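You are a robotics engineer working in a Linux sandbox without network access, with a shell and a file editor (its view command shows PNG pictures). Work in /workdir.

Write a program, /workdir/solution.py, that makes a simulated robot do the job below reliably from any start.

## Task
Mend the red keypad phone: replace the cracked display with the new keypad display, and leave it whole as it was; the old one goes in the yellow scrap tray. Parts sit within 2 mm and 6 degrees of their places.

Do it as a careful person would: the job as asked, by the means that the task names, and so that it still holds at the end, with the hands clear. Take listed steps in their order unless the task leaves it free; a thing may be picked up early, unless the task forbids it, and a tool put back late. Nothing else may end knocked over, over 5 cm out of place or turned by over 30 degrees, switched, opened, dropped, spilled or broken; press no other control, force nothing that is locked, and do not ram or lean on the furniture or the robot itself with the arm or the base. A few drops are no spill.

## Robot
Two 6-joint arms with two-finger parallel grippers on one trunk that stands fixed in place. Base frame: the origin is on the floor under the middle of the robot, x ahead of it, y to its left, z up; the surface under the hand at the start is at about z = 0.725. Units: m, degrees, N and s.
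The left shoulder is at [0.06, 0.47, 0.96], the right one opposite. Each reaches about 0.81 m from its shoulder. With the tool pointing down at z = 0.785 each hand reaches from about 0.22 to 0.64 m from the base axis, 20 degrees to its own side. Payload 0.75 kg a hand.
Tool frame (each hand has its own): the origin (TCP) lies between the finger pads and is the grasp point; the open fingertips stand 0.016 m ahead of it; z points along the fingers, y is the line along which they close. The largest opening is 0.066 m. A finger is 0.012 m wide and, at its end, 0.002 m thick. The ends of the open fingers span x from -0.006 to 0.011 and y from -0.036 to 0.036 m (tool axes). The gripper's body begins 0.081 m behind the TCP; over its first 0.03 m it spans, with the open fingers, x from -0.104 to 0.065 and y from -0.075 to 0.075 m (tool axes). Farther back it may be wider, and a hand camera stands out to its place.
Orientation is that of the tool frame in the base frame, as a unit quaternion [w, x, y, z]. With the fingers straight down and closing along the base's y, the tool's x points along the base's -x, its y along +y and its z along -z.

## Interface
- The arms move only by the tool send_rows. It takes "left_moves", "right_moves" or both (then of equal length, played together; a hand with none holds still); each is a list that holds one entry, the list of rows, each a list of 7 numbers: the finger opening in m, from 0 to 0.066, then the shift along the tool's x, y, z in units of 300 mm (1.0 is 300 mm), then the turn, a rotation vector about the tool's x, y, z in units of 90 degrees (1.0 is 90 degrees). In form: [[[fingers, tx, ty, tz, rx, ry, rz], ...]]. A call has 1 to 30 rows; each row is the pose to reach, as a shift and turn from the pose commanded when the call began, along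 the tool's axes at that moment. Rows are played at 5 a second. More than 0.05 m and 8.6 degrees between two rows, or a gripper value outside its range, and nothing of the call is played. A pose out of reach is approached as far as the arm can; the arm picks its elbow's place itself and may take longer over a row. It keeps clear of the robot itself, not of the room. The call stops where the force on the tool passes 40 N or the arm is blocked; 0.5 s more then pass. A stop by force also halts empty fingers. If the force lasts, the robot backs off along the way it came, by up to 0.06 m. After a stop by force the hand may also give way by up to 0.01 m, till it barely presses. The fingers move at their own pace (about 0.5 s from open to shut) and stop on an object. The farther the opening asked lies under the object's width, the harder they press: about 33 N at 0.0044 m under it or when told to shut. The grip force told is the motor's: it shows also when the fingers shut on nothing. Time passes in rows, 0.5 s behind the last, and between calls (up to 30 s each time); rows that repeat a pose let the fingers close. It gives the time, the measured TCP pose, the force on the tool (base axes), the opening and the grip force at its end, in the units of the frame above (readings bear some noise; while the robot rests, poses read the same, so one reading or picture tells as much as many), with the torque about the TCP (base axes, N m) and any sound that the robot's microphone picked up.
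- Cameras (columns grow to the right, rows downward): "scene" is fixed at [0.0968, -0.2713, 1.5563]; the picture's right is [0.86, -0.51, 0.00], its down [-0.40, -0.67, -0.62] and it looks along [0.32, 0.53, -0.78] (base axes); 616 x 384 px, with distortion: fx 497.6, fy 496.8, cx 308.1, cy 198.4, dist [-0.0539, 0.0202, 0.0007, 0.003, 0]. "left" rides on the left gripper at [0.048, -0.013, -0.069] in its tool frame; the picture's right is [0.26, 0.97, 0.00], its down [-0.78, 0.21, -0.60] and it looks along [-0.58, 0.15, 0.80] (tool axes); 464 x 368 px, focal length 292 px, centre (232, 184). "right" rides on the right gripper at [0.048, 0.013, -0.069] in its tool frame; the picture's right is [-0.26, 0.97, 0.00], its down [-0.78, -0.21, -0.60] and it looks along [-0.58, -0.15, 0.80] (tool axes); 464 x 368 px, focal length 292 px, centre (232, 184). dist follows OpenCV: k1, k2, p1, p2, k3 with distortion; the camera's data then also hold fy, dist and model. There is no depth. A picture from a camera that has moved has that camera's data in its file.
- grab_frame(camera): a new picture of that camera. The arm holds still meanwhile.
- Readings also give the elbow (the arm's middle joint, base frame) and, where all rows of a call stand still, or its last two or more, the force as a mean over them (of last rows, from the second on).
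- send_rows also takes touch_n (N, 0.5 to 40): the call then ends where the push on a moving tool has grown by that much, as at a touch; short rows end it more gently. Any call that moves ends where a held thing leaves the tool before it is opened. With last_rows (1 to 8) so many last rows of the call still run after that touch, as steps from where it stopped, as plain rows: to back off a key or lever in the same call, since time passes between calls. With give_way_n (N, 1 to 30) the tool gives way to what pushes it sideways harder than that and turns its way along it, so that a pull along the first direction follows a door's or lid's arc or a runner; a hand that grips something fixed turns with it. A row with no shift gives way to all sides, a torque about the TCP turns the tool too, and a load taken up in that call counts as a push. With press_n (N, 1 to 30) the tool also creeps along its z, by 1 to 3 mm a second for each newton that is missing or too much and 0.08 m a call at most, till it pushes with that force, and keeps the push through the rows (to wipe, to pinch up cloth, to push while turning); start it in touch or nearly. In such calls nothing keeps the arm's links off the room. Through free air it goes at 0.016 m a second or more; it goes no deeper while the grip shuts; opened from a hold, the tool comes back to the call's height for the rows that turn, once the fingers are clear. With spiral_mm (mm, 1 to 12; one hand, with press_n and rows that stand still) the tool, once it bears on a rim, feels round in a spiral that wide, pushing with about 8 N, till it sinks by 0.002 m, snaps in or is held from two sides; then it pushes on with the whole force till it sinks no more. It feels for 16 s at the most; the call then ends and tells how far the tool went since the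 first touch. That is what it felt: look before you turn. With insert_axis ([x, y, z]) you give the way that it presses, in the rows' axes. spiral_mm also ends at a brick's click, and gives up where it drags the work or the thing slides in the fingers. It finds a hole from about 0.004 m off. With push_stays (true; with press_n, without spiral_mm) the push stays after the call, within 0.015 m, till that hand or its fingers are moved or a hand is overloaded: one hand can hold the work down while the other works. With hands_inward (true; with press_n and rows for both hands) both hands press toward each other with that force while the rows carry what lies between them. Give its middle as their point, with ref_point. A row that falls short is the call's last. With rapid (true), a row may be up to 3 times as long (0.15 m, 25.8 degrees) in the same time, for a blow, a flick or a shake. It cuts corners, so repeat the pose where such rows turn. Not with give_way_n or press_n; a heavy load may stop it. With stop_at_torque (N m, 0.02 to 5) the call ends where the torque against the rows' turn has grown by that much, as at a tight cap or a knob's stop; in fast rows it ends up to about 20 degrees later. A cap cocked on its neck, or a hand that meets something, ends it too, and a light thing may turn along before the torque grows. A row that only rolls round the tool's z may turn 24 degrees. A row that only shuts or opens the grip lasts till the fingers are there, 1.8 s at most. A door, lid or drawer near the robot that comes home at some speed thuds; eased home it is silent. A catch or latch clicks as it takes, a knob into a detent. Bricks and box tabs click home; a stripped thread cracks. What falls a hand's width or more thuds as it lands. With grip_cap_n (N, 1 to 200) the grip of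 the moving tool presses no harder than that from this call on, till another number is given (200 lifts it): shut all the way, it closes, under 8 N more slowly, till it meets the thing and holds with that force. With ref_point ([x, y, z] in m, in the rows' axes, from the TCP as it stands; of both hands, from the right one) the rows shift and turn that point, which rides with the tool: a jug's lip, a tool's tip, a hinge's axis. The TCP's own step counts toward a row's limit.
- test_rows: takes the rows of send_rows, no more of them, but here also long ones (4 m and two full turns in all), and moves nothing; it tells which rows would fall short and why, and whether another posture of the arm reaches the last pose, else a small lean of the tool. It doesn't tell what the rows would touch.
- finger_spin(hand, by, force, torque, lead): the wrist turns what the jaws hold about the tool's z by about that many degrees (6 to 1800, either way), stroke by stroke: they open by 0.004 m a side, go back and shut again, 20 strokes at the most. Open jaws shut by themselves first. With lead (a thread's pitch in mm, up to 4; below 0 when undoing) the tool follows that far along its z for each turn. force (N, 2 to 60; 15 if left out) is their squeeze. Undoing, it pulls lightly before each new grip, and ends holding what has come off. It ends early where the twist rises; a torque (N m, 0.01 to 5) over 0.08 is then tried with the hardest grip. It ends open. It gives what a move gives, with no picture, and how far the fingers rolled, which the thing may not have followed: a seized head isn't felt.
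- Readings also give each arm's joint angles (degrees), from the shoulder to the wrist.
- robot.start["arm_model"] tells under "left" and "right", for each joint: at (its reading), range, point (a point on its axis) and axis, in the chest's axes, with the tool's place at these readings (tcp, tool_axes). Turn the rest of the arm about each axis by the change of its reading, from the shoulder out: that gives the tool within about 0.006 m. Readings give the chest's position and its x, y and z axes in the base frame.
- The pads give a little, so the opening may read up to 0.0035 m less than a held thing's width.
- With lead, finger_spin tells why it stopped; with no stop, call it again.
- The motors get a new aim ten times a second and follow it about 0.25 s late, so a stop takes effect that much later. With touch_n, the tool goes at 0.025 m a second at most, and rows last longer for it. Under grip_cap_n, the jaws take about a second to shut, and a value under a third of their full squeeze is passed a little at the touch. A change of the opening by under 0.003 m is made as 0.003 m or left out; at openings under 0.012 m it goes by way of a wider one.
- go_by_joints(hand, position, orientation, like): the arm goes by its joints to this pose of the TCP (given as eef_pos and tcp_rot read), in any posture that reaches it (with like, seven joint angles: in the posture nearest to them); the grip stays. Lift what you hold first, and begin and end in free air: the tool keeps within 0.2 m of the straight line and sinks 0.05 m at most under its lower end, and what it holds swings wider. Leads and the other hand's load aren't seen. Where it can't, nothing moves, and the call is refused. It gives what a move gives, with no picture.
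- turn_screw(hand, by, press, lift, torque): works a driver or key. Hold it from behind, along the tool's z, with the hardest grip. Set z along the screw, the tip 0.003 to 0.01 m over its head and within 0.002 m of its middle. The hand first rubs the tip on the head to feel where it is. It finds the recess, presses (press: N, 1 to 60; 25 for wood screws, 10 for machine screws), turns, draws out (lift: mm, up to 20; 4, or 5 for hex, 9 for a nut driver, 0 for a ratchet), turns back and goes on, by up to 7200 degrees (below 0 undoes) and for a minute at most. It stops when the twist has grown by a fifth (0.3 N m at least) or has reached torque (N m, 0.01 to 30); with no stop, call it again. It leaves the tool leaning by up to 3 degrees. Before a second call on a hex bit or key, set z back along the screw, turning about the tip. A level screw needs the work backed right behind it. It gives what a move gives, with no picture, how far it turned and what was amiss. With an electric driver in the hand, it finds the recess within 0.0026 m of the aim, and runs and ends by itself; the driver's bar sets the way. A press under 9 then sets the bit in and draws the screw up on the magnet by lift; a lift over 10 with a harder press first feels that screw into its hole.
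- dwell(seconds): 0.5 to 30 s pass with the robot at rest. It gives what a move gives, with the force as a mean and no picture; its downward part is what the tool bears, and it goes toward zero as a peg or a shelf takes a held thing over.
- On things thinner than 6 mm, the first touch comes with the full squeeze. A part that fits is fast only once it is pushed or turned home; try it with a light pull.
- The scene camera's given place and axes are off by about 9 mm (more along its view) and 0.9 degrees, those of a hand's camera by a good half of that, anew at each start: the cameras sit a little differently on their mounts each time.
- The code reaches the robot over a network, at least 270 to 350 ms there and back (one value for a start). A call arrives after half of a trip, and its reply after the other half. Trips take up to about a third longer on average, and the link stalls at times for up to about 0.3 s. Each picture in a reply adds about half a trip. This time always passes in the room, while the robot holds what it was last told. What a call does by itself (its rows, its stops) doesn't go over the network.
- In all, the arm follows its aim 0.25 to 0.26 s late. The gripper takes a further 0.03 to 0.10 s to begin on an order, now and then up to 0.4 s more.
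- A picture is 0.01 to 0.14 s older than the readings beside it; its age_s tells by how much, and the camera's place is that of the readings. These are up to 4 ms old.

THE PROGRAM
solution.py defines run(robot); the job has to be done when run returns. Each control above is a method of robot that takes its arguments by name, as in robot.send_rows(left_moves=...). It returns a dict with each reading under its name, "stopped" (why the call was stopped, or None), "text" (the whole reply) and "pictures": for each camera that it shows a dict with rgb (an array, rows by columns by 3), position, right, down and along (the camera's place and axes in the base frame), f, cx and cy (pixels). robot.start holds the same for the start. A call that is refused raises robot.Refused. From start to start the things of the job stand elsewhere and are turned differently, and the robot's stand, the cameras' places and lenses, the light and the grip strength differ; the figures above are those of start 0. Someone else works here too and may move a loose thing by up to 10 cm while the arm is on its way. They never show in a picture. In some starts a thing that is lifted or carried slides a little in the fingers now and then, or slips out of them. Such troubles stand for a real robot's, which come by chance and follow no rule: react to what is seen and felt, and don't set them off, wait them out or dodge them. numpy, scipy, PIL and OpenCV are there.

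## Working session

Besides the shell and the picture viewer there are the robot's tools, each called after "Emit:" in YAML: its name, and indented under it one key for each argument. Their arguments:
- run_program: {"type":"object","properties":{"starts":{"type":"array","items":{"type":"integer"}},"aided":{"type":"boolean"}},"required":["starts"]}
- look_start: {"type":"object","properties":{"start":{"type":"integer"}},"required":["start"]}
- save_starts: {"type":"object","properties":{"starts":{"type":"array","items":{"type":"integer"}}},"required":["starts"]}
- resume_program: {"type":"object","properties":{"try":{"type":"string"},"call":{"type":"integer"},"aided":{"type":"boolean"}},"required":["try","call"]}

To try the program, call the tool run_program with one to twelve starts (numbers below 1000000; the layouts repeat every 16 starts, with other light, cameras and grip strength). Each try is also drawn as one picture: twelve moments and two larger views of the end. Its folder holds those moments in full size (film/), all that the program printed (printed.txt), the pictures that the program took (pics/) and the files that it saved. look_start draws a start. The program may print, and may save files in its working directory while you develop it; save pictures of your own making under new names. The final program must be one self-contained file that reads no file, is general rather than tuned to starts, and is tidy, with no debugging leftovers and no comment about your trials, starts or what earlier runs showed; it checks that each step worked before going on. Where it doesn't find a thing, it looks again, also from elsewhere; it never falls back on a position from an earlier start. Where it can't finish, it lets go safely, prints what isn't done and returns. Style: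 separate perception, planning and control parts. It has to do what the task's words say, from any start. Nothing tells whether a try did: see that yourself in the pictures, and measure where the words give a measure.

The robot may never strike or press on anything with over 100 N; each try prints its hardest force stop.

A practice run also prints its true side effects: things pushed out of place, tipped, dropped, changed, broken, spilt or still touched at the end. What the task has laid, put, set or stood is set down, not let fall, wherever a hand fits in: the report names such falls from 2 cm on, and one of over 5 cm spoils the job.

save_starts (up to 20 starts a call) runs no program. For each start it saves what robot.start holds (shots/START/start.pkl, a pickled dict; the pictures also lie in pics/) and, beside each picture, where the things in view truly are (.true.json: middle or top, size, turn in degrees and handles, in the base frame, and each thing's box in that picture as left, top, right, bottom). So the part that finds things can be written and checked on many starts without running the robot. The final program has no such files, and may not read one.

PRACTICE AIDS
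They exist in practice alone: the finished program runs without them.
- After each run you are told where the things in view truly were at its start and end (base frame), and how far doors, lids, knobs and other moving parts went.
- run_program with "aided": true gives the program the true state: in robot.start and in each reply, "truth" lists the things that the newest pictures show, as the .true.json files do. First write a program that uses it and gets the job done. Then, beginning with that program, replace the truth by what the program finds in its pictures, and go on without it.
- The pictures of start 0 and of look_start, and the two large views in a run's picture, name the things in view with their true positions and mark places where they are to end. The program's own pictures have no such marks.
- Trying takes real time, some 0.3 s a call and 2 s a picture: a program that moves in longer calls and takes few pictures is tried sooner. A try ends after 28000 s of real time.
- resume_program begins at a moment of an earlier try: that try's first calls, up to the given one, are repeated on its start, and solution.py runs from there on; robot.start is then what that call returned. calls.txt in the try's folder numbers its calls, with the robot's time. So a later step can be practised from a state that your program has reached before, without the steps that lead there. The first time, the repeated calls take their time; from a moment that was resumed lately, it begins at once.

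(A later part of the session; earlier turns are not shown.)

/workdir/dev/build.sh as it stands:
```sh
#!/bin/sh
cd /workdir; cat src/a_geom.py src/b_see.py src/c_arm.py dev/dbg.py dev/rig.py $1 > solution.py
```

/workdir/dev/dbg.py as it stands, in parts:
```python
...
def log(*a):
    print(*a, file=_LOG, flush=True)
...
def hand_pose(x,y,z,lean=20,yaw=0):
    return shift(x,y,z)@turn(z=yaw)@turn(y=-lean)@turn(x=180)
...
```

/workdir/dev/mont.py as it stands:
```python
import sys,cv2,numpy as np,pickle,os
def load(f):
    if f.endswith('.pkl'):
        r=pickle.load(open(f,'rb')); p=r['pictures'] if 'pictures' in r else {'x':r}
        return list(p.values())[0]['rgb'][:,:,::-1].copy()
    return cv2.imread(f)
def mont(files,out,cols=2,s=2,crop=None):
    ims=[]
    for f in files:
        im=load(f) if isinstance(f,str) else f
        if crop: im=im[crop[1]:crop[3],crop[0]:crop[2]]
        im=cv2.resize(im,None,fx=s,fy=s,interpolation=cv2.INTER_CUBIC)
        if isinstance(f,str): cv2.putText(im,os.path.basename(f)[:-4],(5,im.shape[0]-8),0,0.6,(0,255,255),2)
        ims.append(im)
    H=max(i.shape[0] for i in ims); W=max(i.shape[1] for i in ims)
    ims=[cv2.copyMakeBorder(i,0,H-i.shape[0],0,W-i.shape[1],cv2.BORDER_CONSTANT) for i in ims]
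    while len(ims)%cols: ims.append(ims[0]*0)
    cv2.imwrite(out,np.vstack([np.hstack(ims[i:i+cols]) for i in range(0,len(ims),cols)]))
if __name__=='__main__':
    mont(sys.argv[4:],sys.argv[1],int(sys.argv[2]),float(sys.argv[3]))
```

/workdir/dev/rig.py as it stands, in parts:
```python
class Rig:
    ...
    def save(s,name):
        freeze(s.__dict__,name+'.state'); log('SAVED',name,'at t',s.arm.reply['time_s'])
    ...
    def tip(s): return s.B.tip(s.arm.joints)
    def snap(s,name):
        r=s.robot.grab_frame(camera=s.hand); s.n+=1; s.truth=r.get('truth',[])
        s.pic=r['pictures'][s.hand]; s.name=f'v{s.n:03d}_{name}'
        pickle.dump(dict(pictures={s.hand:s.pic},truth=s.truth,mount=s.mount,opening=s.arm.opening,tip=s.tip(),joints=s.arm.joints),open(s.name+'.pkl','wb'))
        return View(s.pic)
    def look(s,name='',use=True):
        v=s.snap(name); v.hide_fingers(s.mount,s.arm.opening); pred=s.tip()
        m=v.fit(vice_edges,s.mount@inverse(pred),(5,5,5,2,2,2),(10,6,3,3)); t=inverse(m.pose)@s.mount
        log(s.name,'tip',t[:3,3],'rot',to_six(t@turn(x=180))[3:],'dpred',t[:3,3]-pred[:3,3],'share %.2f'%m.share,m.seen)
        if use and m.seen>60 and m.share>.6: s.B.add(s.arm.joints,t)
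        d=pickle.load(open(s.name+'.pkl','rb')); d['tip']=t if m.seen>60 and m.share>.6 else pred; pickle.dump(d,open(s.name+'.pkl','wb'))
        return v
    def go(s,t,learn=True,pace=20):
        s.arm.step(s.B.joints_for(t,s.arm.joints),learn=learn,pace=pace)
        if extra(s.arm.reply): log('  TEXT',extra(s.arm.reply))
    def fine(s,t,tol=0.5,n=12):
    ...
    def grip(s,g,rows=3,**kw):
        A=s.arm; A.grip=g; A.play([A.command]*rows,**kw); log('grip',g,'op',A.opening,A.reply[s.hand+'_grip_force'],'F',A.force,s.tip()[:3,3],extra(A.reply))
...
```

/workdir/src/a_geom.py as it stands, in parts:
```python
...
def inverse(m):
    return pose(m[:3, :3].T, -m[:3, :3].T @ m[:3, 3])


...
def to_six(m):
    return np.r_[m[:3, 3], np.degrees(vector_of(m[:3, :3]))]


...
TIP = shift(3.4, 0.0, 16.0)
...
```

View /workdir/tmp/m.png

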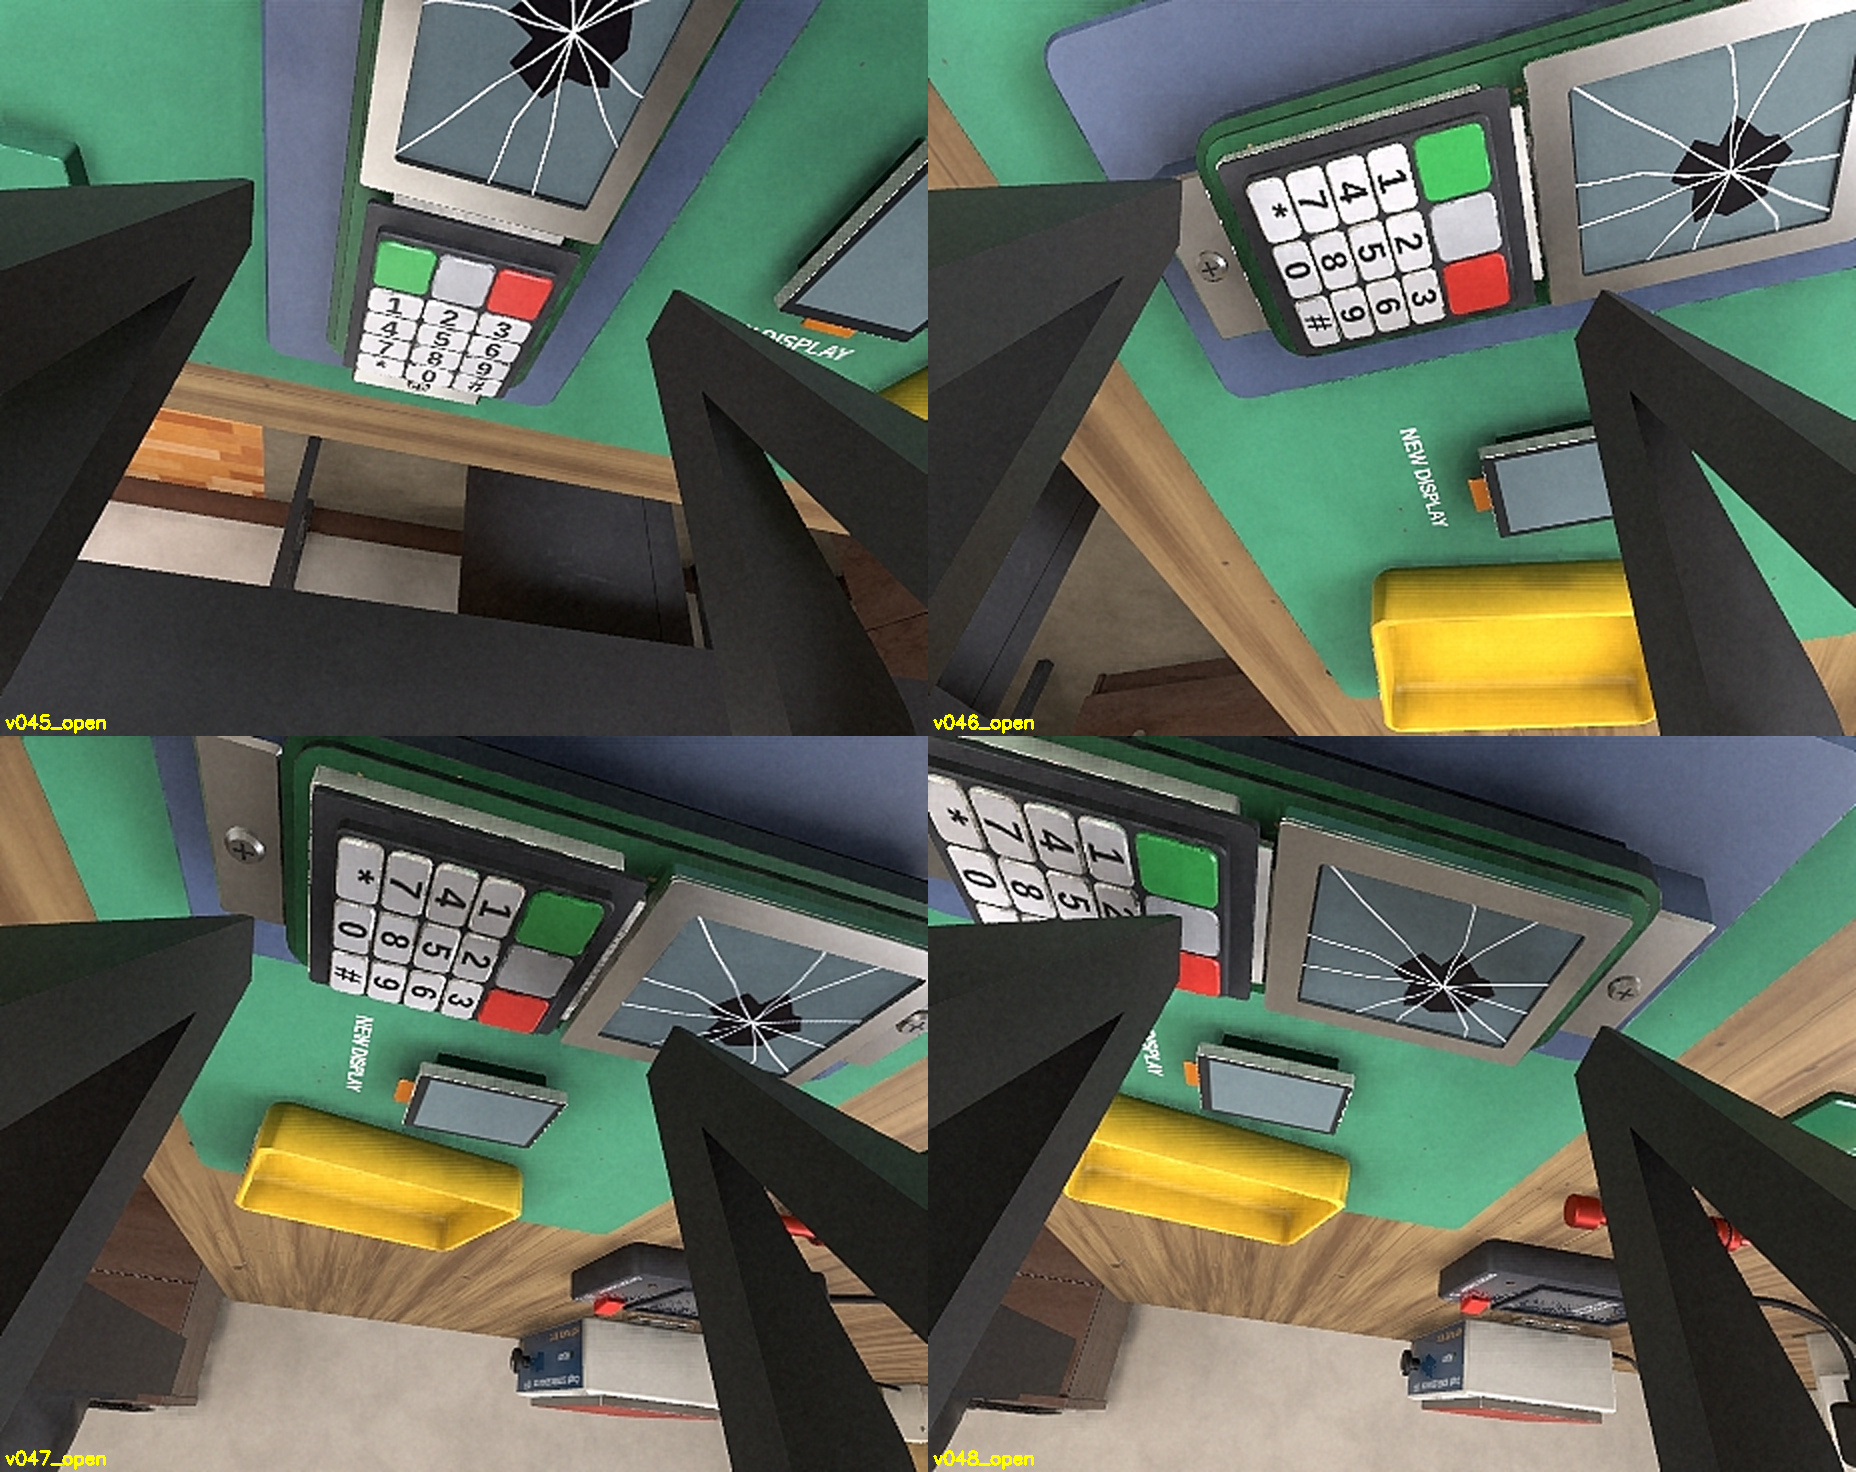

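```bash
cd /workdir && cat >> dev/rig.py <<'E'
    def tr(s,*names):
        c=np.array([370,170,729.])
        for t in s.truth:
            if any(k in t['name'] for k in names): log('   ',t['name'],np.array(t['centre'])*1000-c,np.array(t['size'])*1000,t['yaw'],t['tilt'],np.array(t['foot_top_z'])*1000-729)
    def take(s,x,z,w,names,cap=15):
        A=s.arm; A.grip=w+8
        s.go(hand_pose(x,0,50)); s.look(); s.fine(hand_pose(x,0,z+8),1); s.look()
        s.fine(hand_pose(x,0,z)); s.look('pre',use=False); s.save('pre_'+names[0].replace(' ',''))
        s.grip(0,grip_cap_n=cap); s.look('gripped',use=False); s.tr(*names)
        for dz in (2,5,10,25):
            s.go(hand_pose(x,0,z+dz),learn=False); log('F',A.force,A.opening,s.tip()[:3,3]); s.snap('lift%d'%dz); s.tr(*names)
    def park(s,x,y,z,w,names):
        A=s.arm
        s.go(hand_pose(x,y,60)); s.fine(hand_pose(x,y,z+6),1); s.snap('over'); s.tr(*names)
        for dz in (2,-1,-3):
            s.go(hand_pose(x,y,z+dz),learn=False); log('F',A.force,A.opening,s.tip()[:3,3])
        s.grip(w+10); s.go(hand_pose(x,y,25),learn=False); s.snap('parked'); s.tr(*names)
        A.grip=66; s.go(hand_pose(x,y,60)); s.snap('parked')
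E
cat > dev/e11.py <<'E'
def views(R,tag):
    R.go(hand_pose(0,0,60)); R.look(tag)
    for p in [(-25,0,45),(25,0,45),(0,0,50,45),(-25,0,45,0,60),(-25,0,42,-25,90),(20,0,42,-25,90),(20,0,45,0,60),(0,0,60)]:
        R.go(hand_pose(*p)); R.look(tag,use=False)
def run(robot):
    R=Rig(robot,'left',load='/workdir/runs/012_start3/open.state'); A=R.arm; R.n=100
    R.take(-28,33.3,38,['grey keypad','key board'])
    R.park(-50,185,9.3,38,['grey keypad'])
    views(R,'board'); R.save('board')
E
dev/build.sh dev/e11.py
```

```text
(no output)
```

Emit:
resume_program:
  try: "012_start3"
  call: 50
  aided: true

```text
start 3: the program crashed; ended at 134 s after 57 calls; force stops 0; side effects: none; picture: runs/014_start3/film.png
truly, at the start (base frame, m): new keypad display middle [0.367, 0.075, 0.738], turned -90.0 degrees; grey keypad middle [0.342, 0.17, 0.763], turned -90.0 degrees; keypad phone body middle [0.37, 0.17, 0.753], turned -90.0 degrees; steel display bezel middle [0.391, 0.17, 0.76], turned -90.0 degrees; red front cover middle [0.37, 0.17, 0.76], turned -90.0 degrees; cracked display middle [0.391, 0.17, 0.758], turned -90.0 degrees; scrap top [0.345, -0.014, 0.733], turned -102.0 degrees; yellow scrap tray middle [0.345, -0.014, 0.74], turned -102.0 degrees; phone vice middle [0.37, 0.17, 0.742], turned -90.0 degrees; green repair mat middle [0.37, 0.17, 0.73], turned -90.0 degrees; spare battery middle [0.55, 0.265, 0.727], turned -84.0 degrees; charger switch middle [0.525, -0.15, 0.747], turned to -12.0 degrees (shut -12.0, open 12.0); red screwdriver middle [0.57, 0.013, 0.732], turned -86.0 degrees; stand rest middle [0.653, 0.592, 0.764], turned to 0.0 degrees (shut -15.0, open 30.0); battery charger middle [0.57, -0.12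, 0.737], turned -90.0 degrees; spare battery middle [0.562, 0.18, 0.727], turned -93.0 degrees
truly, at the end (base frame, m): new keypad display middle [0.368, 0.075, 0.738], turned -90.0 degrees; white key board middle [0.342, 0.171, 0.759], turned -90.0 degrees; grey keypad middle [0.285, 0.361, 0.735], turned -89.0 degrees; keypad phone body middle [0.369, 0.17, 0.753], turned -90.0 degrees; steel display bezel middle [0.391, 0.17, 0.76], turned -90.0 degrees; red front cover middle [0.416, 0.356, 0.733], turned -90.0 degrees; cracked display middle [0.391, 0.17, 0.758], turned -90.0 degrees; scrap top [0.345, -0.014, 0.733], turned -102.0 degrees; phone vice middle [0.369, 0.17, 0.742], turned -90.0 degrees; green repair mat middle [0.37, 0.17, 0.73], turned -90.0 degrees; yellow scrap tray middle [0.345, -0.014, 0.74], turned -102.0 degrees; spare battery middle [0.562, 0.18, 0.727], turned -93.0 degrees; spare battery middle [0.55, 0.265, 0.727], turned -84.0 degrees; spare battery middle [0.574, 0.095, 0.727], turned -88.0 degrees; red screwdriver middle [0.57, 0.013, 0.732], turned -86.0 degrees; yellow cleaning sponge middle [0.665, 0.215, 0.733]
truly, parts that move: charger switch turns from -12 (shut) to 12 (open) degrees: -12 at the start, -12 to -12 on the way, -12 at the end; stand rest turns from -15 (shut) to 30 (open) degrees: 0 at the start, 0 to 0 on the way, 0 at the end
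Traceback (most recent call last):
  File "solution.py", line 545, in run
    views(R,'board'); R.save('board')
    ~~~~~^^^^^^^^^^^
  File "solution.py", line 540, in views
    R.go(hand_pose(*p)); R.look(tag,use=False)
    ~~~~^^^^^^^^^^^^^^^
  File "solution.py", line 502, in go
    s.arm.step(s.B.joints_for(t,s.arm.joints),learn=learn,pace=pace)
    ~~~~~~~~~~^^^^^^^^^^^^^^^^^^^^^^^^^^^^^^^^^^^^^^^^^^^^^^^^^^^^^^
  File "solution.py", line 427, in step
    self.play(tips + tips[-1:] + [self.kin.forward(goal - self.sag)])
    ~~~~~~~~~^^^^^^^^^^^^^^^^^^^^^^^^^^^^^^^^^^^^^^^^^^^^^^^^^^^^^^^^
  File "solution.py", line 397, in play
    self.take_reading(self.robot.send_rows(**{self.hand + "_moves": [rows]}, **options))
                      ~~~~~~~~~~~~~~~~~~~~^^^^^^^^^^^^^^^^^^^^^^^^^^^^^^^^^^^^^^^^^^^^^
Refused: row 1 steps farther than a row can; nothing moved
```

```bash
cd /workdir && cut -c1-200 runs/014_start3/log.txt; ls runs/014_start3
```

```text
v101_ tip [-26.2    1.41  49.34] rot [  0.34 -20.1   -0.18] dpred [ 0.11  0.02 -0.02] share 1.00 93
fine 2 [-0.76  0.55 -0.79]
v102_ tip [-27.46  -0.25  42.07] rot [ -0.16 -20.31  -0.45] dpred [-0.22  0.3  -0.02] share 1.00 90
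fine 10 [-0.11  0.22 -0.04]
v103_pre tip [-27.69  -0.39  33.34] rot [ -0.29 -19.15   0.42] dpred [ 0.19 -0.17  0.  ] share 1.00 85
SAVED pre_greykeypad at t 84.6
grip 0 op 37.1 14.0 F [ 0.4 -0.8 -0.1] [-26.59  -0.    33.83] []
v104_gripped tip [-26.72   0.07  33.65] rot [ -0.4  -19.5    0.63] dpred [-0.13  0.07 -0.18] share 1.00 76
    white key board [-27.   0.  30.] [38. 48.  6.] -90.0 0 [26. 33.]
    grey keypad [-27.   0.  34.] [38. 46.  5.] -90.0 0 [31. 36.]
F [ 1.7 -1.4 -0.6] 37.1 [-27.65   0.78  34.12]
    white key board [-28.   1.  30.] [38. 48.  6.] -90.0 0 [26. 33.]
    grey keypad [-28.   1.  34.] [38. 46.  5.] -90.0 1 [31. 37.]
F [ 0.3 -0.2 -0.4] 37.1 [-28.97   0.8   36.56]
    white key board [-28.   1.  30.] [38. 48.  6.] -90.0 0 [26. 33.]
    grey keypad [-30.   1.  37.] [38. 46.  5.] -91.0 1 [34. 40.]
F [ 0.2 -0.2 -0.7] 37.1 [-29.32   0.58  41.88]
    white key board [-28.   1.  30.] [38. 48.  6.] -90.0 0 [26. 33.]
    grey keypad [-30.   1.  42.] [38. 46.  5.] -91.0 1 [40. 45.]
F [ 1.7 -0.8 -0.5] 37.1 [-28.18   1.29  56.54]
    white key board [-28.   1.  30.] [38. 48.  6.] -90.0 0 [26. 33.]
    grey keypad [-29.   1.  57.] [38. 46.  5.] -90.0 1 [54. 60.]
  TEXT ["left hand out of reach, approached as far as the arm can: row 2 (row 2: the arm would meet the robot's body; short by 0.01 m and 0.0 degrees)"]
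  TEXT ["left hand out of reach, approached as far as the arm can: row 2 (row 2: the arm would meet the robot's body; short by 0.003 m and 0.0 degrees)"]
  TEXT ["left hand out of reach, approached as far as the arm can: row 2 (row 2: the arm would meet the robot's body; short by 0.004 m and 0.0 degrees)"]
  TEXT ["left hand out of reach, approached as far as the arm can: row 1 (row 1: the arm would meet the robot's body; short by 0.011 m and 2.0 degrees)"]
  TEXT ["left hand out of reach, approached as far as the arm can: row 1 (row 1: the arm would meet the robot's body; short by 0.013 m and 2.0 degrees)"]
  TEXT ["left hand out of reach, approached as far as the arm can: row 1 (row 1: the arm would meet the robot's body; short by 0.012 m and 2.0 degrees)"]
  TEXT ["left hand out of reach, approached as far as the arm can: row 1 (row 1: the arm would meet the robot's body; short by 0.013 m and 2.0 degrees)"]
  TEXT ["left hand out of reach, approached as far as the arm can: row 1 (row 1: the arm would meet the robot's body; short by 0.014 m and 2.0 degrees)"]
  TEXT ["left hand out of reach, approached as far as the arm can: row 1 (row 1: the arm would meet the robot's body; short by 0.013 m and 2.0 degrees)"]
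fine 11 [ 11.91  -1.27 -14.74]
    grey keypad [-65. 186.  30.] [38. 46.  5.] -90.0 3 [26. 34.]
  TEXT ["left hand out of reach, approached as far as the arm can: row 2 (row 2: the arm would meet the robot's body; short by 0.01 m and 1.0 degrees)"]
F [-0.5 -0.9  0.8] 37.1 [-71.09 188.45  27.02]
  TEXT ["left hand out of reach, approached as far as the arm can: row 2 (row 2: the arm would meet the robot's body; short by 0.006 m and 1.0 degrees)"]
F [0.  0.6 2.1] 37.1 [-75.22 190.42  24.3 ]
  TEXT ["left hand out of reach, approached as far as the arm can: row 2 (row 2: the arm would meet the robot's body; short by 0.005 m and 1.0 degrees)"]
F [-2.3  1.6  1.5] 37.1 [-81.18 191.25  20.35]
grip 48 op 48.300000000000004 0.0 F [-2.   0.9  2.1] [-80.27 190.02  20.45] []
    grey keypad [-85. 191.   6.] [38. 46.  5.] -89.0 10 [ 0. 12.]
v112_board tip [-1.16  5.89 58.3 ] rot [  1.8  -17.2    0.94] dpred [-0.11 -0.29  0.03] share 1.00 163
v113_board tip [-28.55   3.45  47.36] rot [  1.58 -17.1    0.19] dpred [0.01 0.18 0.03] share 1.00 133
v114_board tip [21.56  6.43 43.61] rot [  1.62 -17.5    0.11] dpred [-0.14  0.24 -0.13] share 0.99 169
  TEXT ["left hand out of reach, approached as far as the arm can: row 5 (row 5: the arm would meet the robot's body; short by 0.01 m and 6.0 degrees)"]
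v115_board tip [-5.49  2.26 46.45] rot [  1.12 -34.42  -1.75] dpred [0.75 0.67 0.38] share 1.00 171
calls.txt
film
film.png
log.txt
pics
pre_greykeypad.state
printed.txt
solution.py
v101_.pkl
v102_.pkl
v103_pre.pkl
v104_gripped.pkl
v105_lift2.pkl
v106_lift5.pkl
v107_lift10.pkl
v108_lift25.pkl
v109_over.pkl
v110_parked.pkl
v111_parked.pkl
v112_board.pkl
v113_board.pkl
v114_board.pkl
v115_board.pkl
```

```bash
cd /workdir
python3 dev/mont.py tmp/m.png 2 2 runs/014_start3/v1{04,08,13,15}*.pkl
cat > dev/e12.py <<'E'
import re
def run(robot):
    R=Rig(robot,'left',load='/workdir/runs/012_start3/open.state'); A=R.arm
    back=TIP@inverse(A.command)
    first=True
    for z in (735,760,830):
      for lean in (0,10,20,30):
        out=[]
        for y in (-100,20,120,170,220,270,355):
            xs=list(range(400,190,-10)); rows=[]
            for x in xs:
                six=to_six(back@hand_pose(x,y,z,lean)@inverse(TIP)); rows.append([.05,*(six[:3]/300).tolist(),*(six[3:]/90).tolist()])
            r=robot.test_rows(left_moves=[rows])
            if first or y==355 and lean==20: log({k:v for k,v in r.items() if k!='truth'}); first=False
            bad=re.findall(r'row (\d+)[^;()]*?body',r['text'])
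            out.append(xs[int(bad[0])-1] if bad else None)
        log(z,lean,out)
E
dev/build.sh dev/e12.py
```

```text
(no output)
```

View /workdir/tmp/m.png

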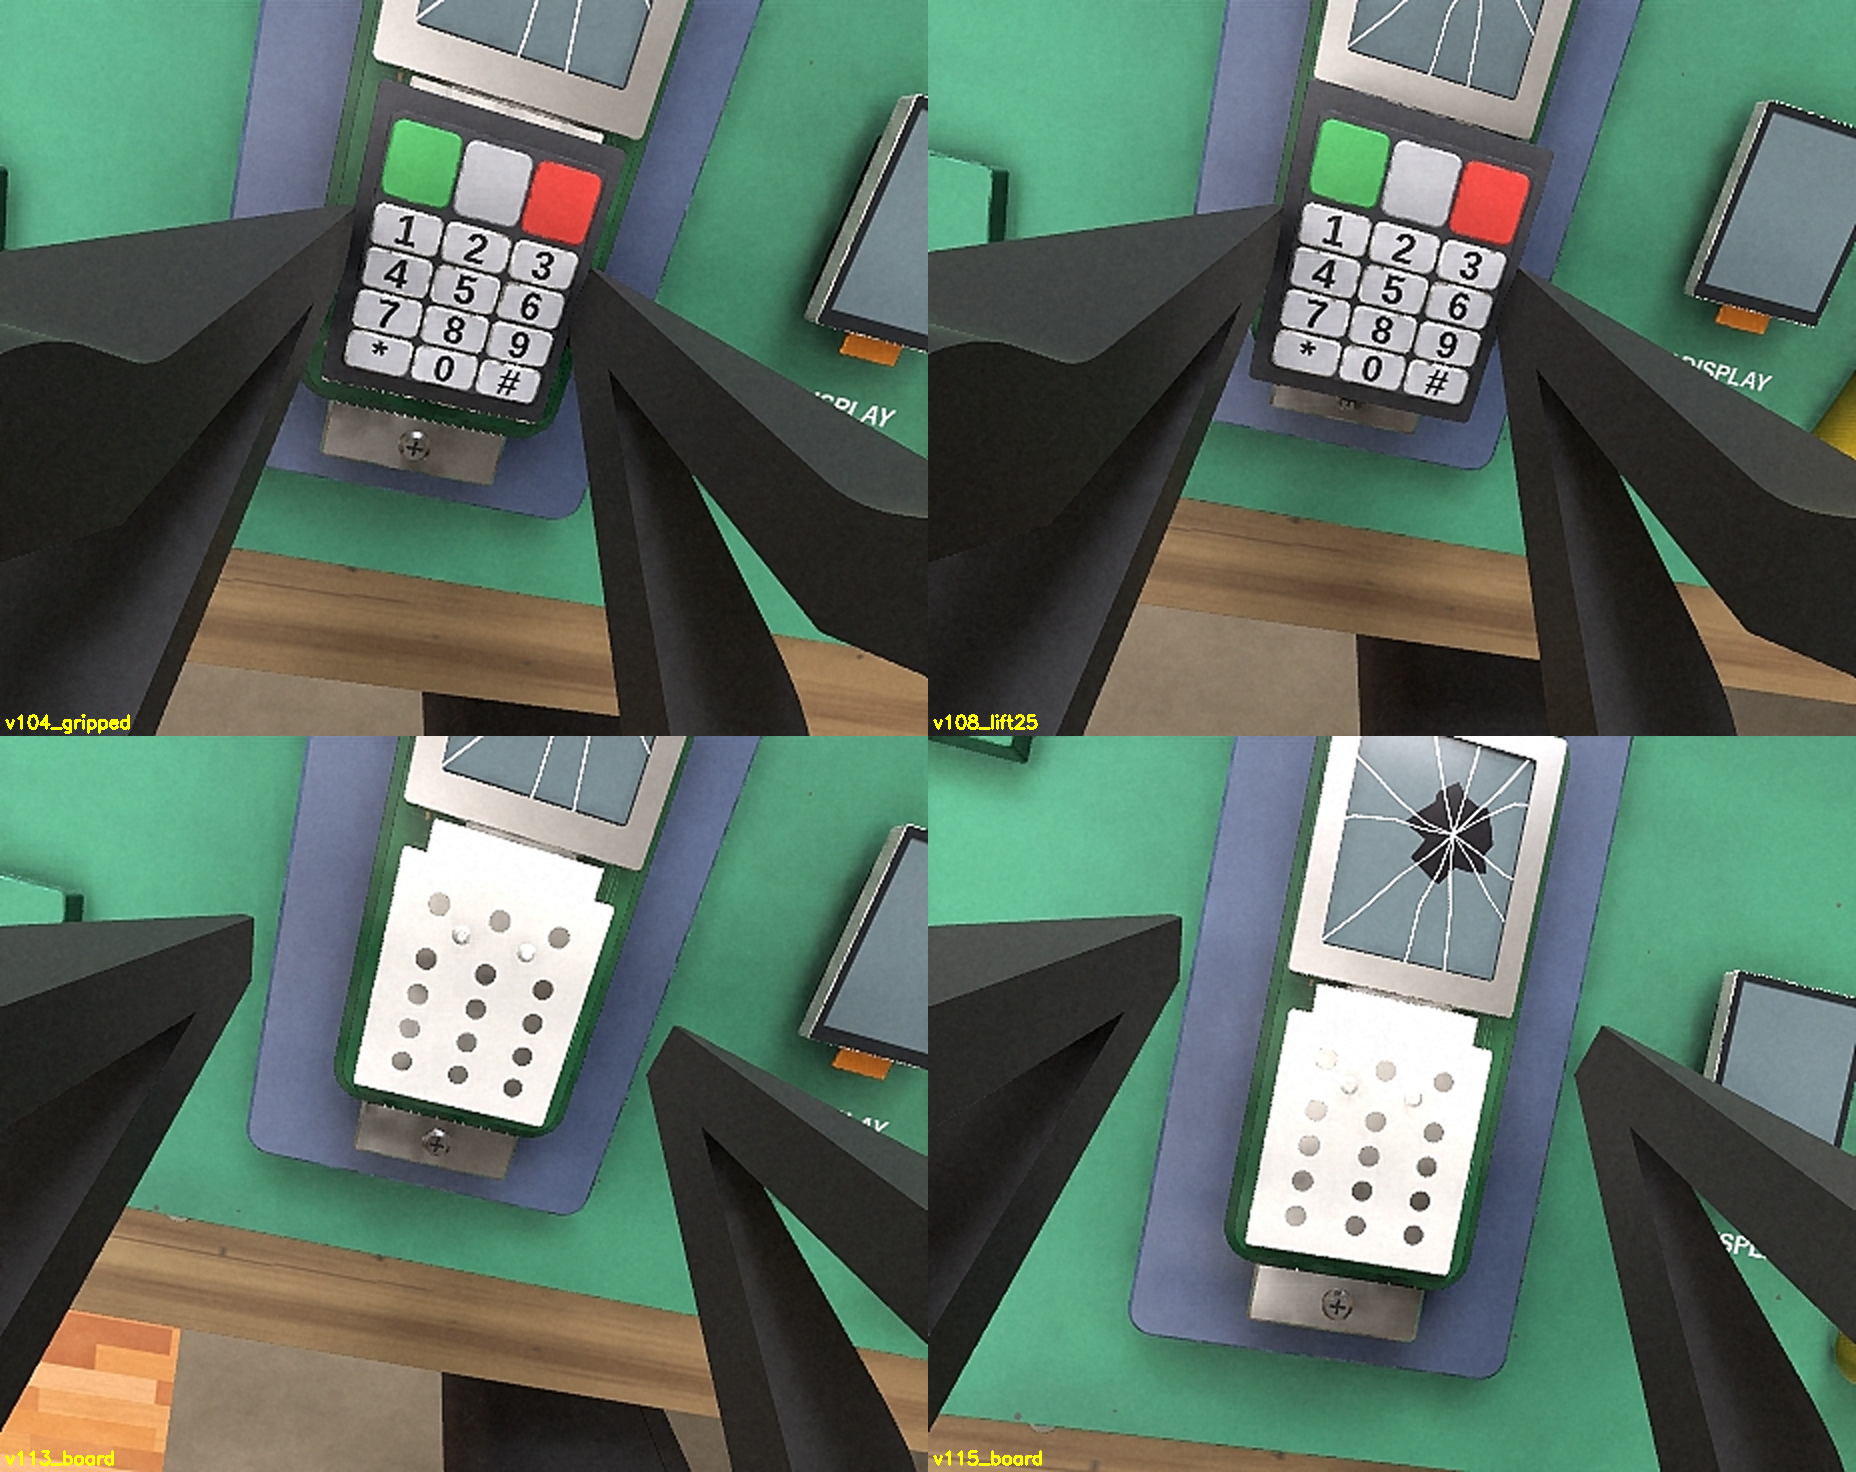

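Emit:
resume_program:
  try: "012_start3"
  call: 50
  aided: true

```text
start 3: the program ran to its end; ended at 91 s after 84 calls; force stops 0; side effects: none; picture: runs/015_start3/film.png
truly, at the start (base frame, m): new keypad display middle [0.367, 0.075, 0.738], turned -90.0 degrees; grey keypad middle [0.342, 0.17, 0.763], turned -90.0 degrees; keypad phone body middle [0.37, 0.17, 0.753], turned -90.0 degrees; steel display bezel middle [0.391, 0.17, 0.76], turned -90.0 degrees; red front cover middle [0.37, 0.17, 0.76], turned -90.0 degrees; cracked display middle [0.391, 0.17, 0.758], turned -90.0 degrees; scrap top [0.345, -0.014, 0.733], turned -102.0 degrees; yellow scrap tray middle [0.345, -0.014, 0.74], turned -102.0 degrees; phone vice middle [0.37, 0.17, 0.742], turned -90.0 degrees; green repair mat middle [0.37, 0.17, 0.73], turned -90.0 degrees; spare battery middle [0.55, 0.265, 0.727], turned -84.0 degrees; charger switch middle [0.525, -0.15, 0.747], turned to -12.0 degrees (shut -12.0, open 12.0); red screwdriver middle [0.57, 0.013, 0.732], turned -86.0 degrees; stand rest middle [0.653, 0.592, 0.764], turned to 0.0 degrees (shut -15.0, open 30.0); battery charger middle [0.57, -0.12, 0.737], turned -90.0 degrees; spare battery middle [0.562, 0.18, 0.727], turned -93.0 degrees
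truly, at the end (base frame, m): new keypad display middle [0.368, 0.075, 0.738], turned -90.0 degrees; white key board middle [0.343, 0.171, 0.759], turned -90.0 degrees; grey keypad middle [0.342, 0.171, 0.763], turned -90.0 degrees; keypad phone body middle [0.369, 0.17, 0.753], turned -90.0 degrees; steel display bezel middle [0.391, 0.17, 0.76], turned -90.0 degrees; red front cover middle [0.416, 0.356, 0.733], turned -90.0 degrees; cracked display middle [0.391, 0.17, 0.758], turned -90.0 degrees; scrap top [0.345, -0.014, 0.733], turned -102.0 degrees; phone vice middle [0.369, 0.17, 0.742], turned -90.0 degrees; green repair mat middle [0.37, 0.17, 0.73], turned -90.0 degrees; yellow scrap tray middle [0.345, -0.014, 0.74], turned -102.0 degrees; spare battery middle [0.562, 0.18, 0.727], turned -93.0 degrees; spare battery middle [0.55, 0.265, 0.727], turned -84.0 degrees; spare battery middle [0.574, 0.095, 0.727], turned -88.0 degrees; red screwdriver middle [0.57, 0.013, 0.732], turned -86.0 degrees; yellow cleaning sponge middle [0.665, 0.215, 0.733]
truly, parts that move: charger switch turns from -12 (shut) to 12 (open) degrees: -12 at the start, -12 to -12 on the way, -12 at the end; stand rest turns from -15 (shut) to 30 (open) degrees: 0 at the start, 0 to 0 on the way, 0 at the end
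```

```bash
cd /workdir && cut -c1-700 runs/015_start3/log.txt
```

```text
{'stopped': None, 'text': 'left hand would fall short: row 1, 2, 3, 4, 5, 6, 7, 8, 9, 10, 11, 12, 13, 14, 15, 21 (row 1: joint 2 at its end (1 is at the shoulder); short by 0.057 m and 5.0 degrees; no clear posture reaches the last pose from here; it does with the tool turned by [-11.0, 11.0, 0.0] degrees about the base axes)', 'left hand would fall short': 'row 1, 2, 3, 4, 5, 6, 7, 8, 9, 10, 11, 12, 13, 14, 15, 21 (row 1: joint 2 at its end (1 is at the shoulder); short by 0.057 m and 5.0 degrees; no clear posture reaches the last pose from here; it does with the tool turned by [-11.0, 11.0, 0.0] degrees about the base axes)', 'pictures': {}}
735 0 [None, 210, 210, 200, 210, 200, 230]
735 10 [None, 300, 300, 300, 300, 300, 300]
{'stopped': None, 'text': "left hand would fall short: row 8, 9, 10, 11, 12, 13, 14, 15, 16, 17, 18, 19, 20, 21 (row 8: the arm would meet the robot's body; short by 0.004 m and 0.0 degrees; no clear posture reaches the last pose from here)", 'left hand would fall short': "row 8, 9, 10, 11, 12, 13, 14, 15, 16, 17, 18, 19, 20, 21 (row 8: the arm would meet the robot's body; short by 0.004 m and 0.0 degrees; no clear posture reaches the last pose from here)", 'pictures': {}}
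735 20 [None, 330, 330, 330, 330, 330, 330]
735 30 [None, 340, 340, 340, 340, 340, 340]
760 0 [None, 200, 200, 200, 200, 200, 210]
760 10 [None, 210, 210, 210, 210, 210, 240]
{'stopped': None, 'text': "left hand would fall short: row 9, 10, 11, 12, 13, 14, 15, 16, 17, 18, 19, 20, 21 (row 9: the arm would meet the robot's body; short by 0.004 m and 0.0 degrees; no clear posture reaches the last pose from here)", 'left hand would fall short': "row 9, 10, 11, 12, 13, 14, 15, 16, 17, 18, 19, 20, 21 (row 9: the arm would meet the robot's body; short by 0.004 m and 0.0 degrees; no clear posture reaches the last pose from here)", 'pictures': {}}
760 20 [None, 320, 320, 320, 320, 320, 320]
760 30 [None, 340, 340, 340, 340, 340, 340]
830 0 [None, None, None, None, None, None, None]
830 10 [None, None, None, None, None, None, None]
{'stopped': None, 'text': "left hand would fall short: row 21 (row 21: the arm would meet the robot's body; short by 0.009 m and 0.0 degrees; no clear posture reaches the last pose from here; it does with the tool turned by [14.0, 0.0, 5.0] degrees about the base axes)", 'left hand would fall short': "row 21 (row 21: the arm would meet the robot's body; short by 0.009 m and 0.0 degrees; no clear posture reaches the last pose from here; it does with the tool turned by [14.0, 0.0, 5.0] degrees about the base axes)", 'pictures': {}}
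830 20 [None, None, None, None, None, None, 200]
830 30 [None, None, None, None, None, None, 250]
```

```bash
cd /workdir
python3 - <<'E'
s=open('dev/rig.py').read()
s=s[:s.index('    def take(s,')]+'''    def take(s,x,z,w,names,cap=15,lean=20,y=0,use=True):
        A=s.arm; A.grip=w+8; H=lambda z:hand_pose(x,y,z,lean); s.lean=lean
        s.go(H(z+20)); s.look(use=use); s.fine(H(z+8),1); s.look(use=use)
        s.fine(H(z)); s.look('pre',use=False); s.save('pre_'+names[0].replace(' ',''))
        s.grip(0,grip_cap_n=cap); s.look('gripped',use=False); s.tr(*names)
        for dz in (2,5,10,25):
            s.go(H(z+dz),learn=False); log('F',A.force,A.opening,s.tip()[:3,3]); s.snap('lift%d'%dz); s.tr(*names)
    def park(s,x,y,z,w,names):
        A=s.arm; H=lambda z:hand_pose(x,y,z,s.lean)
        s.go(H(60)); s.fine(H(z+6),1); s.snap('over'); s.tr(*names)
        for dz in (2,-1,-3):
            s.go(H(z+dz),learn=False); log('F',A.force,A.opening,s.tip()[:3,3])
        s.grip(w+10); s.go(H(25),learn=False); s.snap('parked'); s.tr(*names)
        A.grip=66; s.go(H(60)); s.snap('parked')
    def views(R,tag):
        R.go(hand_pose(0,0,60)); R.look(tag)
        for p in [(-25,0,45,10),(25,0,45),(10,0,55,35),(0,0,50,0),(-25,0,45,0,60),(-25,0,42,-15,90),(20,0,42,-15,90),(20,0,45,0,60),(0,0,60)]:
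            R.go(hand_pose(*p)); R.look(tag,use=False)
'''
open('dev/rig.py','w').write(s)
E
cat > dev/e13.py <<'E'
def run(robot):
    R=Rig(robot,'left',load='/workdir/runs/012_start3/open.state'); A=R.arm; R.n=100
    R.take(-28,29.5,38,['grey keypad','key board'],lean=12)
    R.park(50,100,10,38,['grey keypad','key board'])
    R.views('nokeys'); R.save('nokeys')
    R.take(24,29,42,['bezel','cracked'],lean=5)
    R.park(-50,100,6,42,['bezel'])
    R.views('nobezel'); R.save('nobezel')
E
dev/build.sh dev/e13.py
```

```text
(no output)
```

Emit:
resume_program:
  try: "012_start3"
  call: 50
  aided: true

```text
start 3: the program ran to its end; ended at 208 s after 110 calls; force stops 0; side effects: none; picture: runs/016_start3/film.png
truly, at the start (base frame, m): new keypad display middle [0.367, 0.075, 0.738], turned -90.0 degrees; grey keypad middle [0.342, 0.17, 0.763], turned -90.0 degrees; keypad phone body middle [0.37, 0.17, 0.753], turned -90.0 degrees; steel display bezel middle [0.391, 0.17, 0.76], turned -90.0 degrees; red front cover middle [0.37, 0.17, 0.76], turned -90.0 degrees; cracked display middle [0.391, 0.17, 0.758], turned -90.0 degrees; scrap top [0.345, -0.014, 0.733], turned -102.0 degrees; yellow scrap tray middle [0.345, -0.014, 0.74], turned -102.0 degrees; phone vice middle [0.37, 0.17, 0.742], turned -90.0 degrees; green repair mat middle [0.37, 0.17, 0.73], turned -90.0 degrees; spare battery middle [0.55, 0.265, 0.727], turned -84.0 degrees; charger switch middle [0.525, -0.15, 0.747], turned to -12.0 degrees (shut -12.0, open 12.0); red screwdriver middle [0.57, 0.013, 0.732], turned -86.0 degrees; stand rest middle [0.653, 0.592, 0.764], turned to 0.0 degrees (shut -15.0, open 30.0); battery charger middle [0.57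, -0.12, 0.737], turned -90.0 degrees; spare battery middle [0.562, 0.18, 0.727], turned -93.0 degrees
truly, at the end (base frame, m): new keypad display middle [0.368, 0.075, 0.738], turned -90.0 degrees; white key board middle [0.421, 0.27, 0.739], turned -90.0 degrees; grey keypad middle [0.42, 0.27, 0.743], turned -89.0 degrees; keypad phone body middle [0.37, 0.17, 0.753], turned -90.0 degrees; steel display bezel middle [0.315, 0.269, 0.731], turned -90.0 degrees; red front cover middle [0.416, 0.356, 0.733], turned -90.0 degrees; cracked display middle [0.391, 0.17, 0.758], turned -90.0 degrees; scrap top [0.345, -0.014, 0.733], turned -102.0 degrees; phone vice middle [0.37, 0.17, 0.742], turned -90.0 degrees; green repair mat middle [0.37, 0.17, 0.73], turned -90.0 degrees; yellow scrap tray middle [0.345, -0.014, 0.74], turned -102.0 degrees; spare battery middle [0.562, 0.18, 0.727], turned -93.0 degrees; spare battery middle [0.55, 0.265, 0.727], turned -84.0 degrees; spare battery middle [0.574, 0.095, 0.727], turned -88.0 degrees; red screwdriver middle [0.57, 0.013, 0.732], turned -86.0 degrees; yellow cleaning sponge middle [0.665, 0.215, 0.733]
truly, parts that move: charger switch turns from -12 (shut) to 12 (open) degrees: -12 at the start, -12 to -12 on the way, -12 at the end; stand rest turns from -15 (shut) to 30 (open) degrees: 0 at the start, 0 to 0 on the way, 0 at the end
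```

```bash
cd /workdir && cut -c1-170 runs/016_start3/log.txt | grep -v "_nokeys\|_nobezel"
```

```text
v101_ tip [-26.83   1.08  49.25] rot [  0.31 -11.99  -0.13] dpred [-0.29 -0.17  0.01] share 1.00 89
fine 2 [-0.8  -0.77  0.01]
v102_ tip [-27.23   1.19  37.48] rot [  0.13 -12.02  -0.33] dpred [-0.04  0.42 -0.01] share 1.00 84
fine 3 [0.   0.47 0.27]
v103_pre tip [-27.74  -0.77  29.21] rot [  0.03 -12.22  -0.06] dpred [ 0.26 -0.3  -0.01] share 1.00 82
SAVED pre_greykeypad at t 74.6
grip 0 op 37.8 14.5 F [-0.5  1.4  0.6] [-28.01  -0.08  29.72] []
v104_gripped tip [-27.99  -0.33  29.78] rot [  0.22 -12.12  -0.09] dpred [ 0.02 -0.26  0.05] share 1.00 75
    white key board [-27.   0.  30.] [38. 48.  6.] -90.0 0 [27. 33.]
    grey keypad [-28.   0.  34.] [38. 46.  5.] -89.0 0 [31. 37.]
F [ 1.6 -1.4 -1.3] 37.400000000000006 [-28.46   0.57  30.05]
    white key board [-28.   1.  30.] [38. 48.  6.] -90.0 1 [27. 33.]
    grey keypad [-28.   1.  34.] [38. 46.  5.] -89.0 1 [32. 37.]
F [-0.2 -0.2 -0.4] 37.400000000000006 [-29.04   2.18  33.26]
    white key board [-29.   2.  33.] [38. 48.  6.] -90.0 1 [30. 37.]
    grey keypad [-29.   2.  37.] [38. 46.  5.] -89.0 1 [35. 40.]
F [ 1.2 -0.3 -0.8] 37.400000000000006 [-29.58   0.7   38.45]
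    white key board [-29.   1.  38.] [38. 48.  6.] -90.0 0 [35. 42.]
    grey keypad [-30.   1.  43.] [38. 46.  5.] -89.0 0 [40. 45.]
F [ 0.5 -0.3 -2.6] 37.400000000000006 [-29.72   0.68  52.  ]
    white key board [-29.   1.  52.] [38. 48.  6.] -90.0 1 [49. 56.]
    grey keypad [-30.   1.  56.] [38. 46.  5.] -89.0 0 [54. 59.]
fine 1 [ 0.08 -0.23 -0.65]
    white key board [ 49. 101.  17.] [38. 48.  6.] -90.0 0 [14. 20.]
    grey keypad [ 49. 101.  21.] [38. 46.  5.] -89.0 0 [19. 24.]
F [-0.6  0.1  0. ] 37.400000000000006 [49.65 99.87 13.05]
F [ 1.2 -0.2 -0.1] 37.400000000000006 [51.13 98.79  9.76]
F [-1.1  0.4  4.4] 37.400000000000006 [51.21 99.13  8.75]
grip 48 op 47.4 0.1 F [-0.2  1.3  1.5] [50.77 99.55  8.66] []
    white key board [ 51. 100.  10.] [38. 48.  6.] -90.0 0 [ 7. 13.]
    grey keypad [ 50. 100.  14.] [38. 46.  5.] -89.0 0 [12. 17.]
SAVED nokeys at t 128.7
v122_ tip [23.1  -1.14 49.47] rot [-0.13 -4.81 -0.23] dpred [ 0.19 -0.21  0.25] share 0.86 113
fine 2 [-0.75  0.63  0.62]
v123_ tip [24.38 -0.32 36.47] rot [-0.06 -5.18  0.16] dpred [-0.37  0.31  0.08] share 0.86 110
fine 11 [-0.64  1.9  -0.68]
v124_pre tip [25.05 -1.93 29.55] rot [-0.06 -5.14  0.14] dpred [ 0.42 -0.03 -0.13] share 0.85 105
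SAVED pre_bezel at t 151.9
grip 0 op 41.0 13.5 F [0.5 1.5 0.5] [25.37 -0.12 29.59] []
v125_gripped tip [25.84 -0.03 29.41] rot [-0.03 -4.94  0.15] dpred [ 0.47  0.09 -0.18] share 0.83 91
    steel display bezel [21.  0. 31.] [42. 57.  4.] -90.0 0 [29. 33.]
    cracked display [21.  0. 29.] [36. 51.  5.] -90.0 0 [26. 31.]
F [ 0.4  0.  -0.1] 41.0 [25.4  -0.07 29.65]
    steel display bezel [21.  0. 31.] [42. 57.  4.] -90.0 0 [29. 33.]
    cracked display [21.  0. 29.] [36. 51.  5.] -90.0 0 [26. 31.]
  TEXT ['heard: pop']
F [ 1.8 -0.3 -0.3] 41.0 [25.8  -1.25 33.55]
    steel display bezel [22. -1. 35.] [42. 57.  4.] -90.0 0 [33. 36.]
    cracked display [21.  0. 29.] [36. 51.  5.] -90.0 0 [26. 31.]
F [-0.8 -0.2 -0.4] 41.0 [24.13  0.59 38.07]
    steel display bezel [20.  1. 39.] [42. 57.  4.] -90.0 0 [37. 41.]
    cracked display [21.  0. 29.] [36. 51.  5.] -90.0 0 [26. 31.]
F [ 2.7 -1.7 -0.6] 41.0 [25.87 -1.31 53.6 ]
    steel display bezel [22. -1. 55.] [42. 57.  4.] -90.0 0 [53. 57.]
    cracked display [21.  0. 29.] [36. 51.  5.] -90.0 0 [26. 31.]
fine 2 [-0.67  0.99 -0.59]
    steel display bezel [-54.  99.  14.] [42. 57.  4.] -90.0 0 [12. 16.]
F [-0.1 -0.5 -0.5] 41.0 [-49.36  99.     7.52]
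F [-0.7  0.4 -1.3] 41.0 [-49.7  100.11   3.68]
F [-1.5  1.2 -0.3] 41.0 [-50.6  100.02   2.47]
grip 52 op 52.2 0.0 F [-0.7  0.3 -0.4] [-49.09  98.83   2.72] []
    steel display bezel [-55.  99.   2.] [42. 57.  4.] -90.0 0 [0. 3.]
SAVED nobezel at t 207.7
```

```bash
cd /workdir
python3 dev/mont.py tmp/m.png 2 2 runs/016_start3/v1{13,17,29,32}*.pkl;  python3 dev/mont.py tmp/m2.png 2 2 runs/016_start3/v1{35,36,40,41}*.pkl; tail -2 runs/016_start3/calls.txt; grep -n "128\.[0-9] s\|129\.[0-9] s" runs/016_start3/calls.txt
```

```text
159 207.7 s send_rows
160 207.9 s grab_frame
99:99 128.7 s send_rows
100:100 129.0 s grab_frame
```

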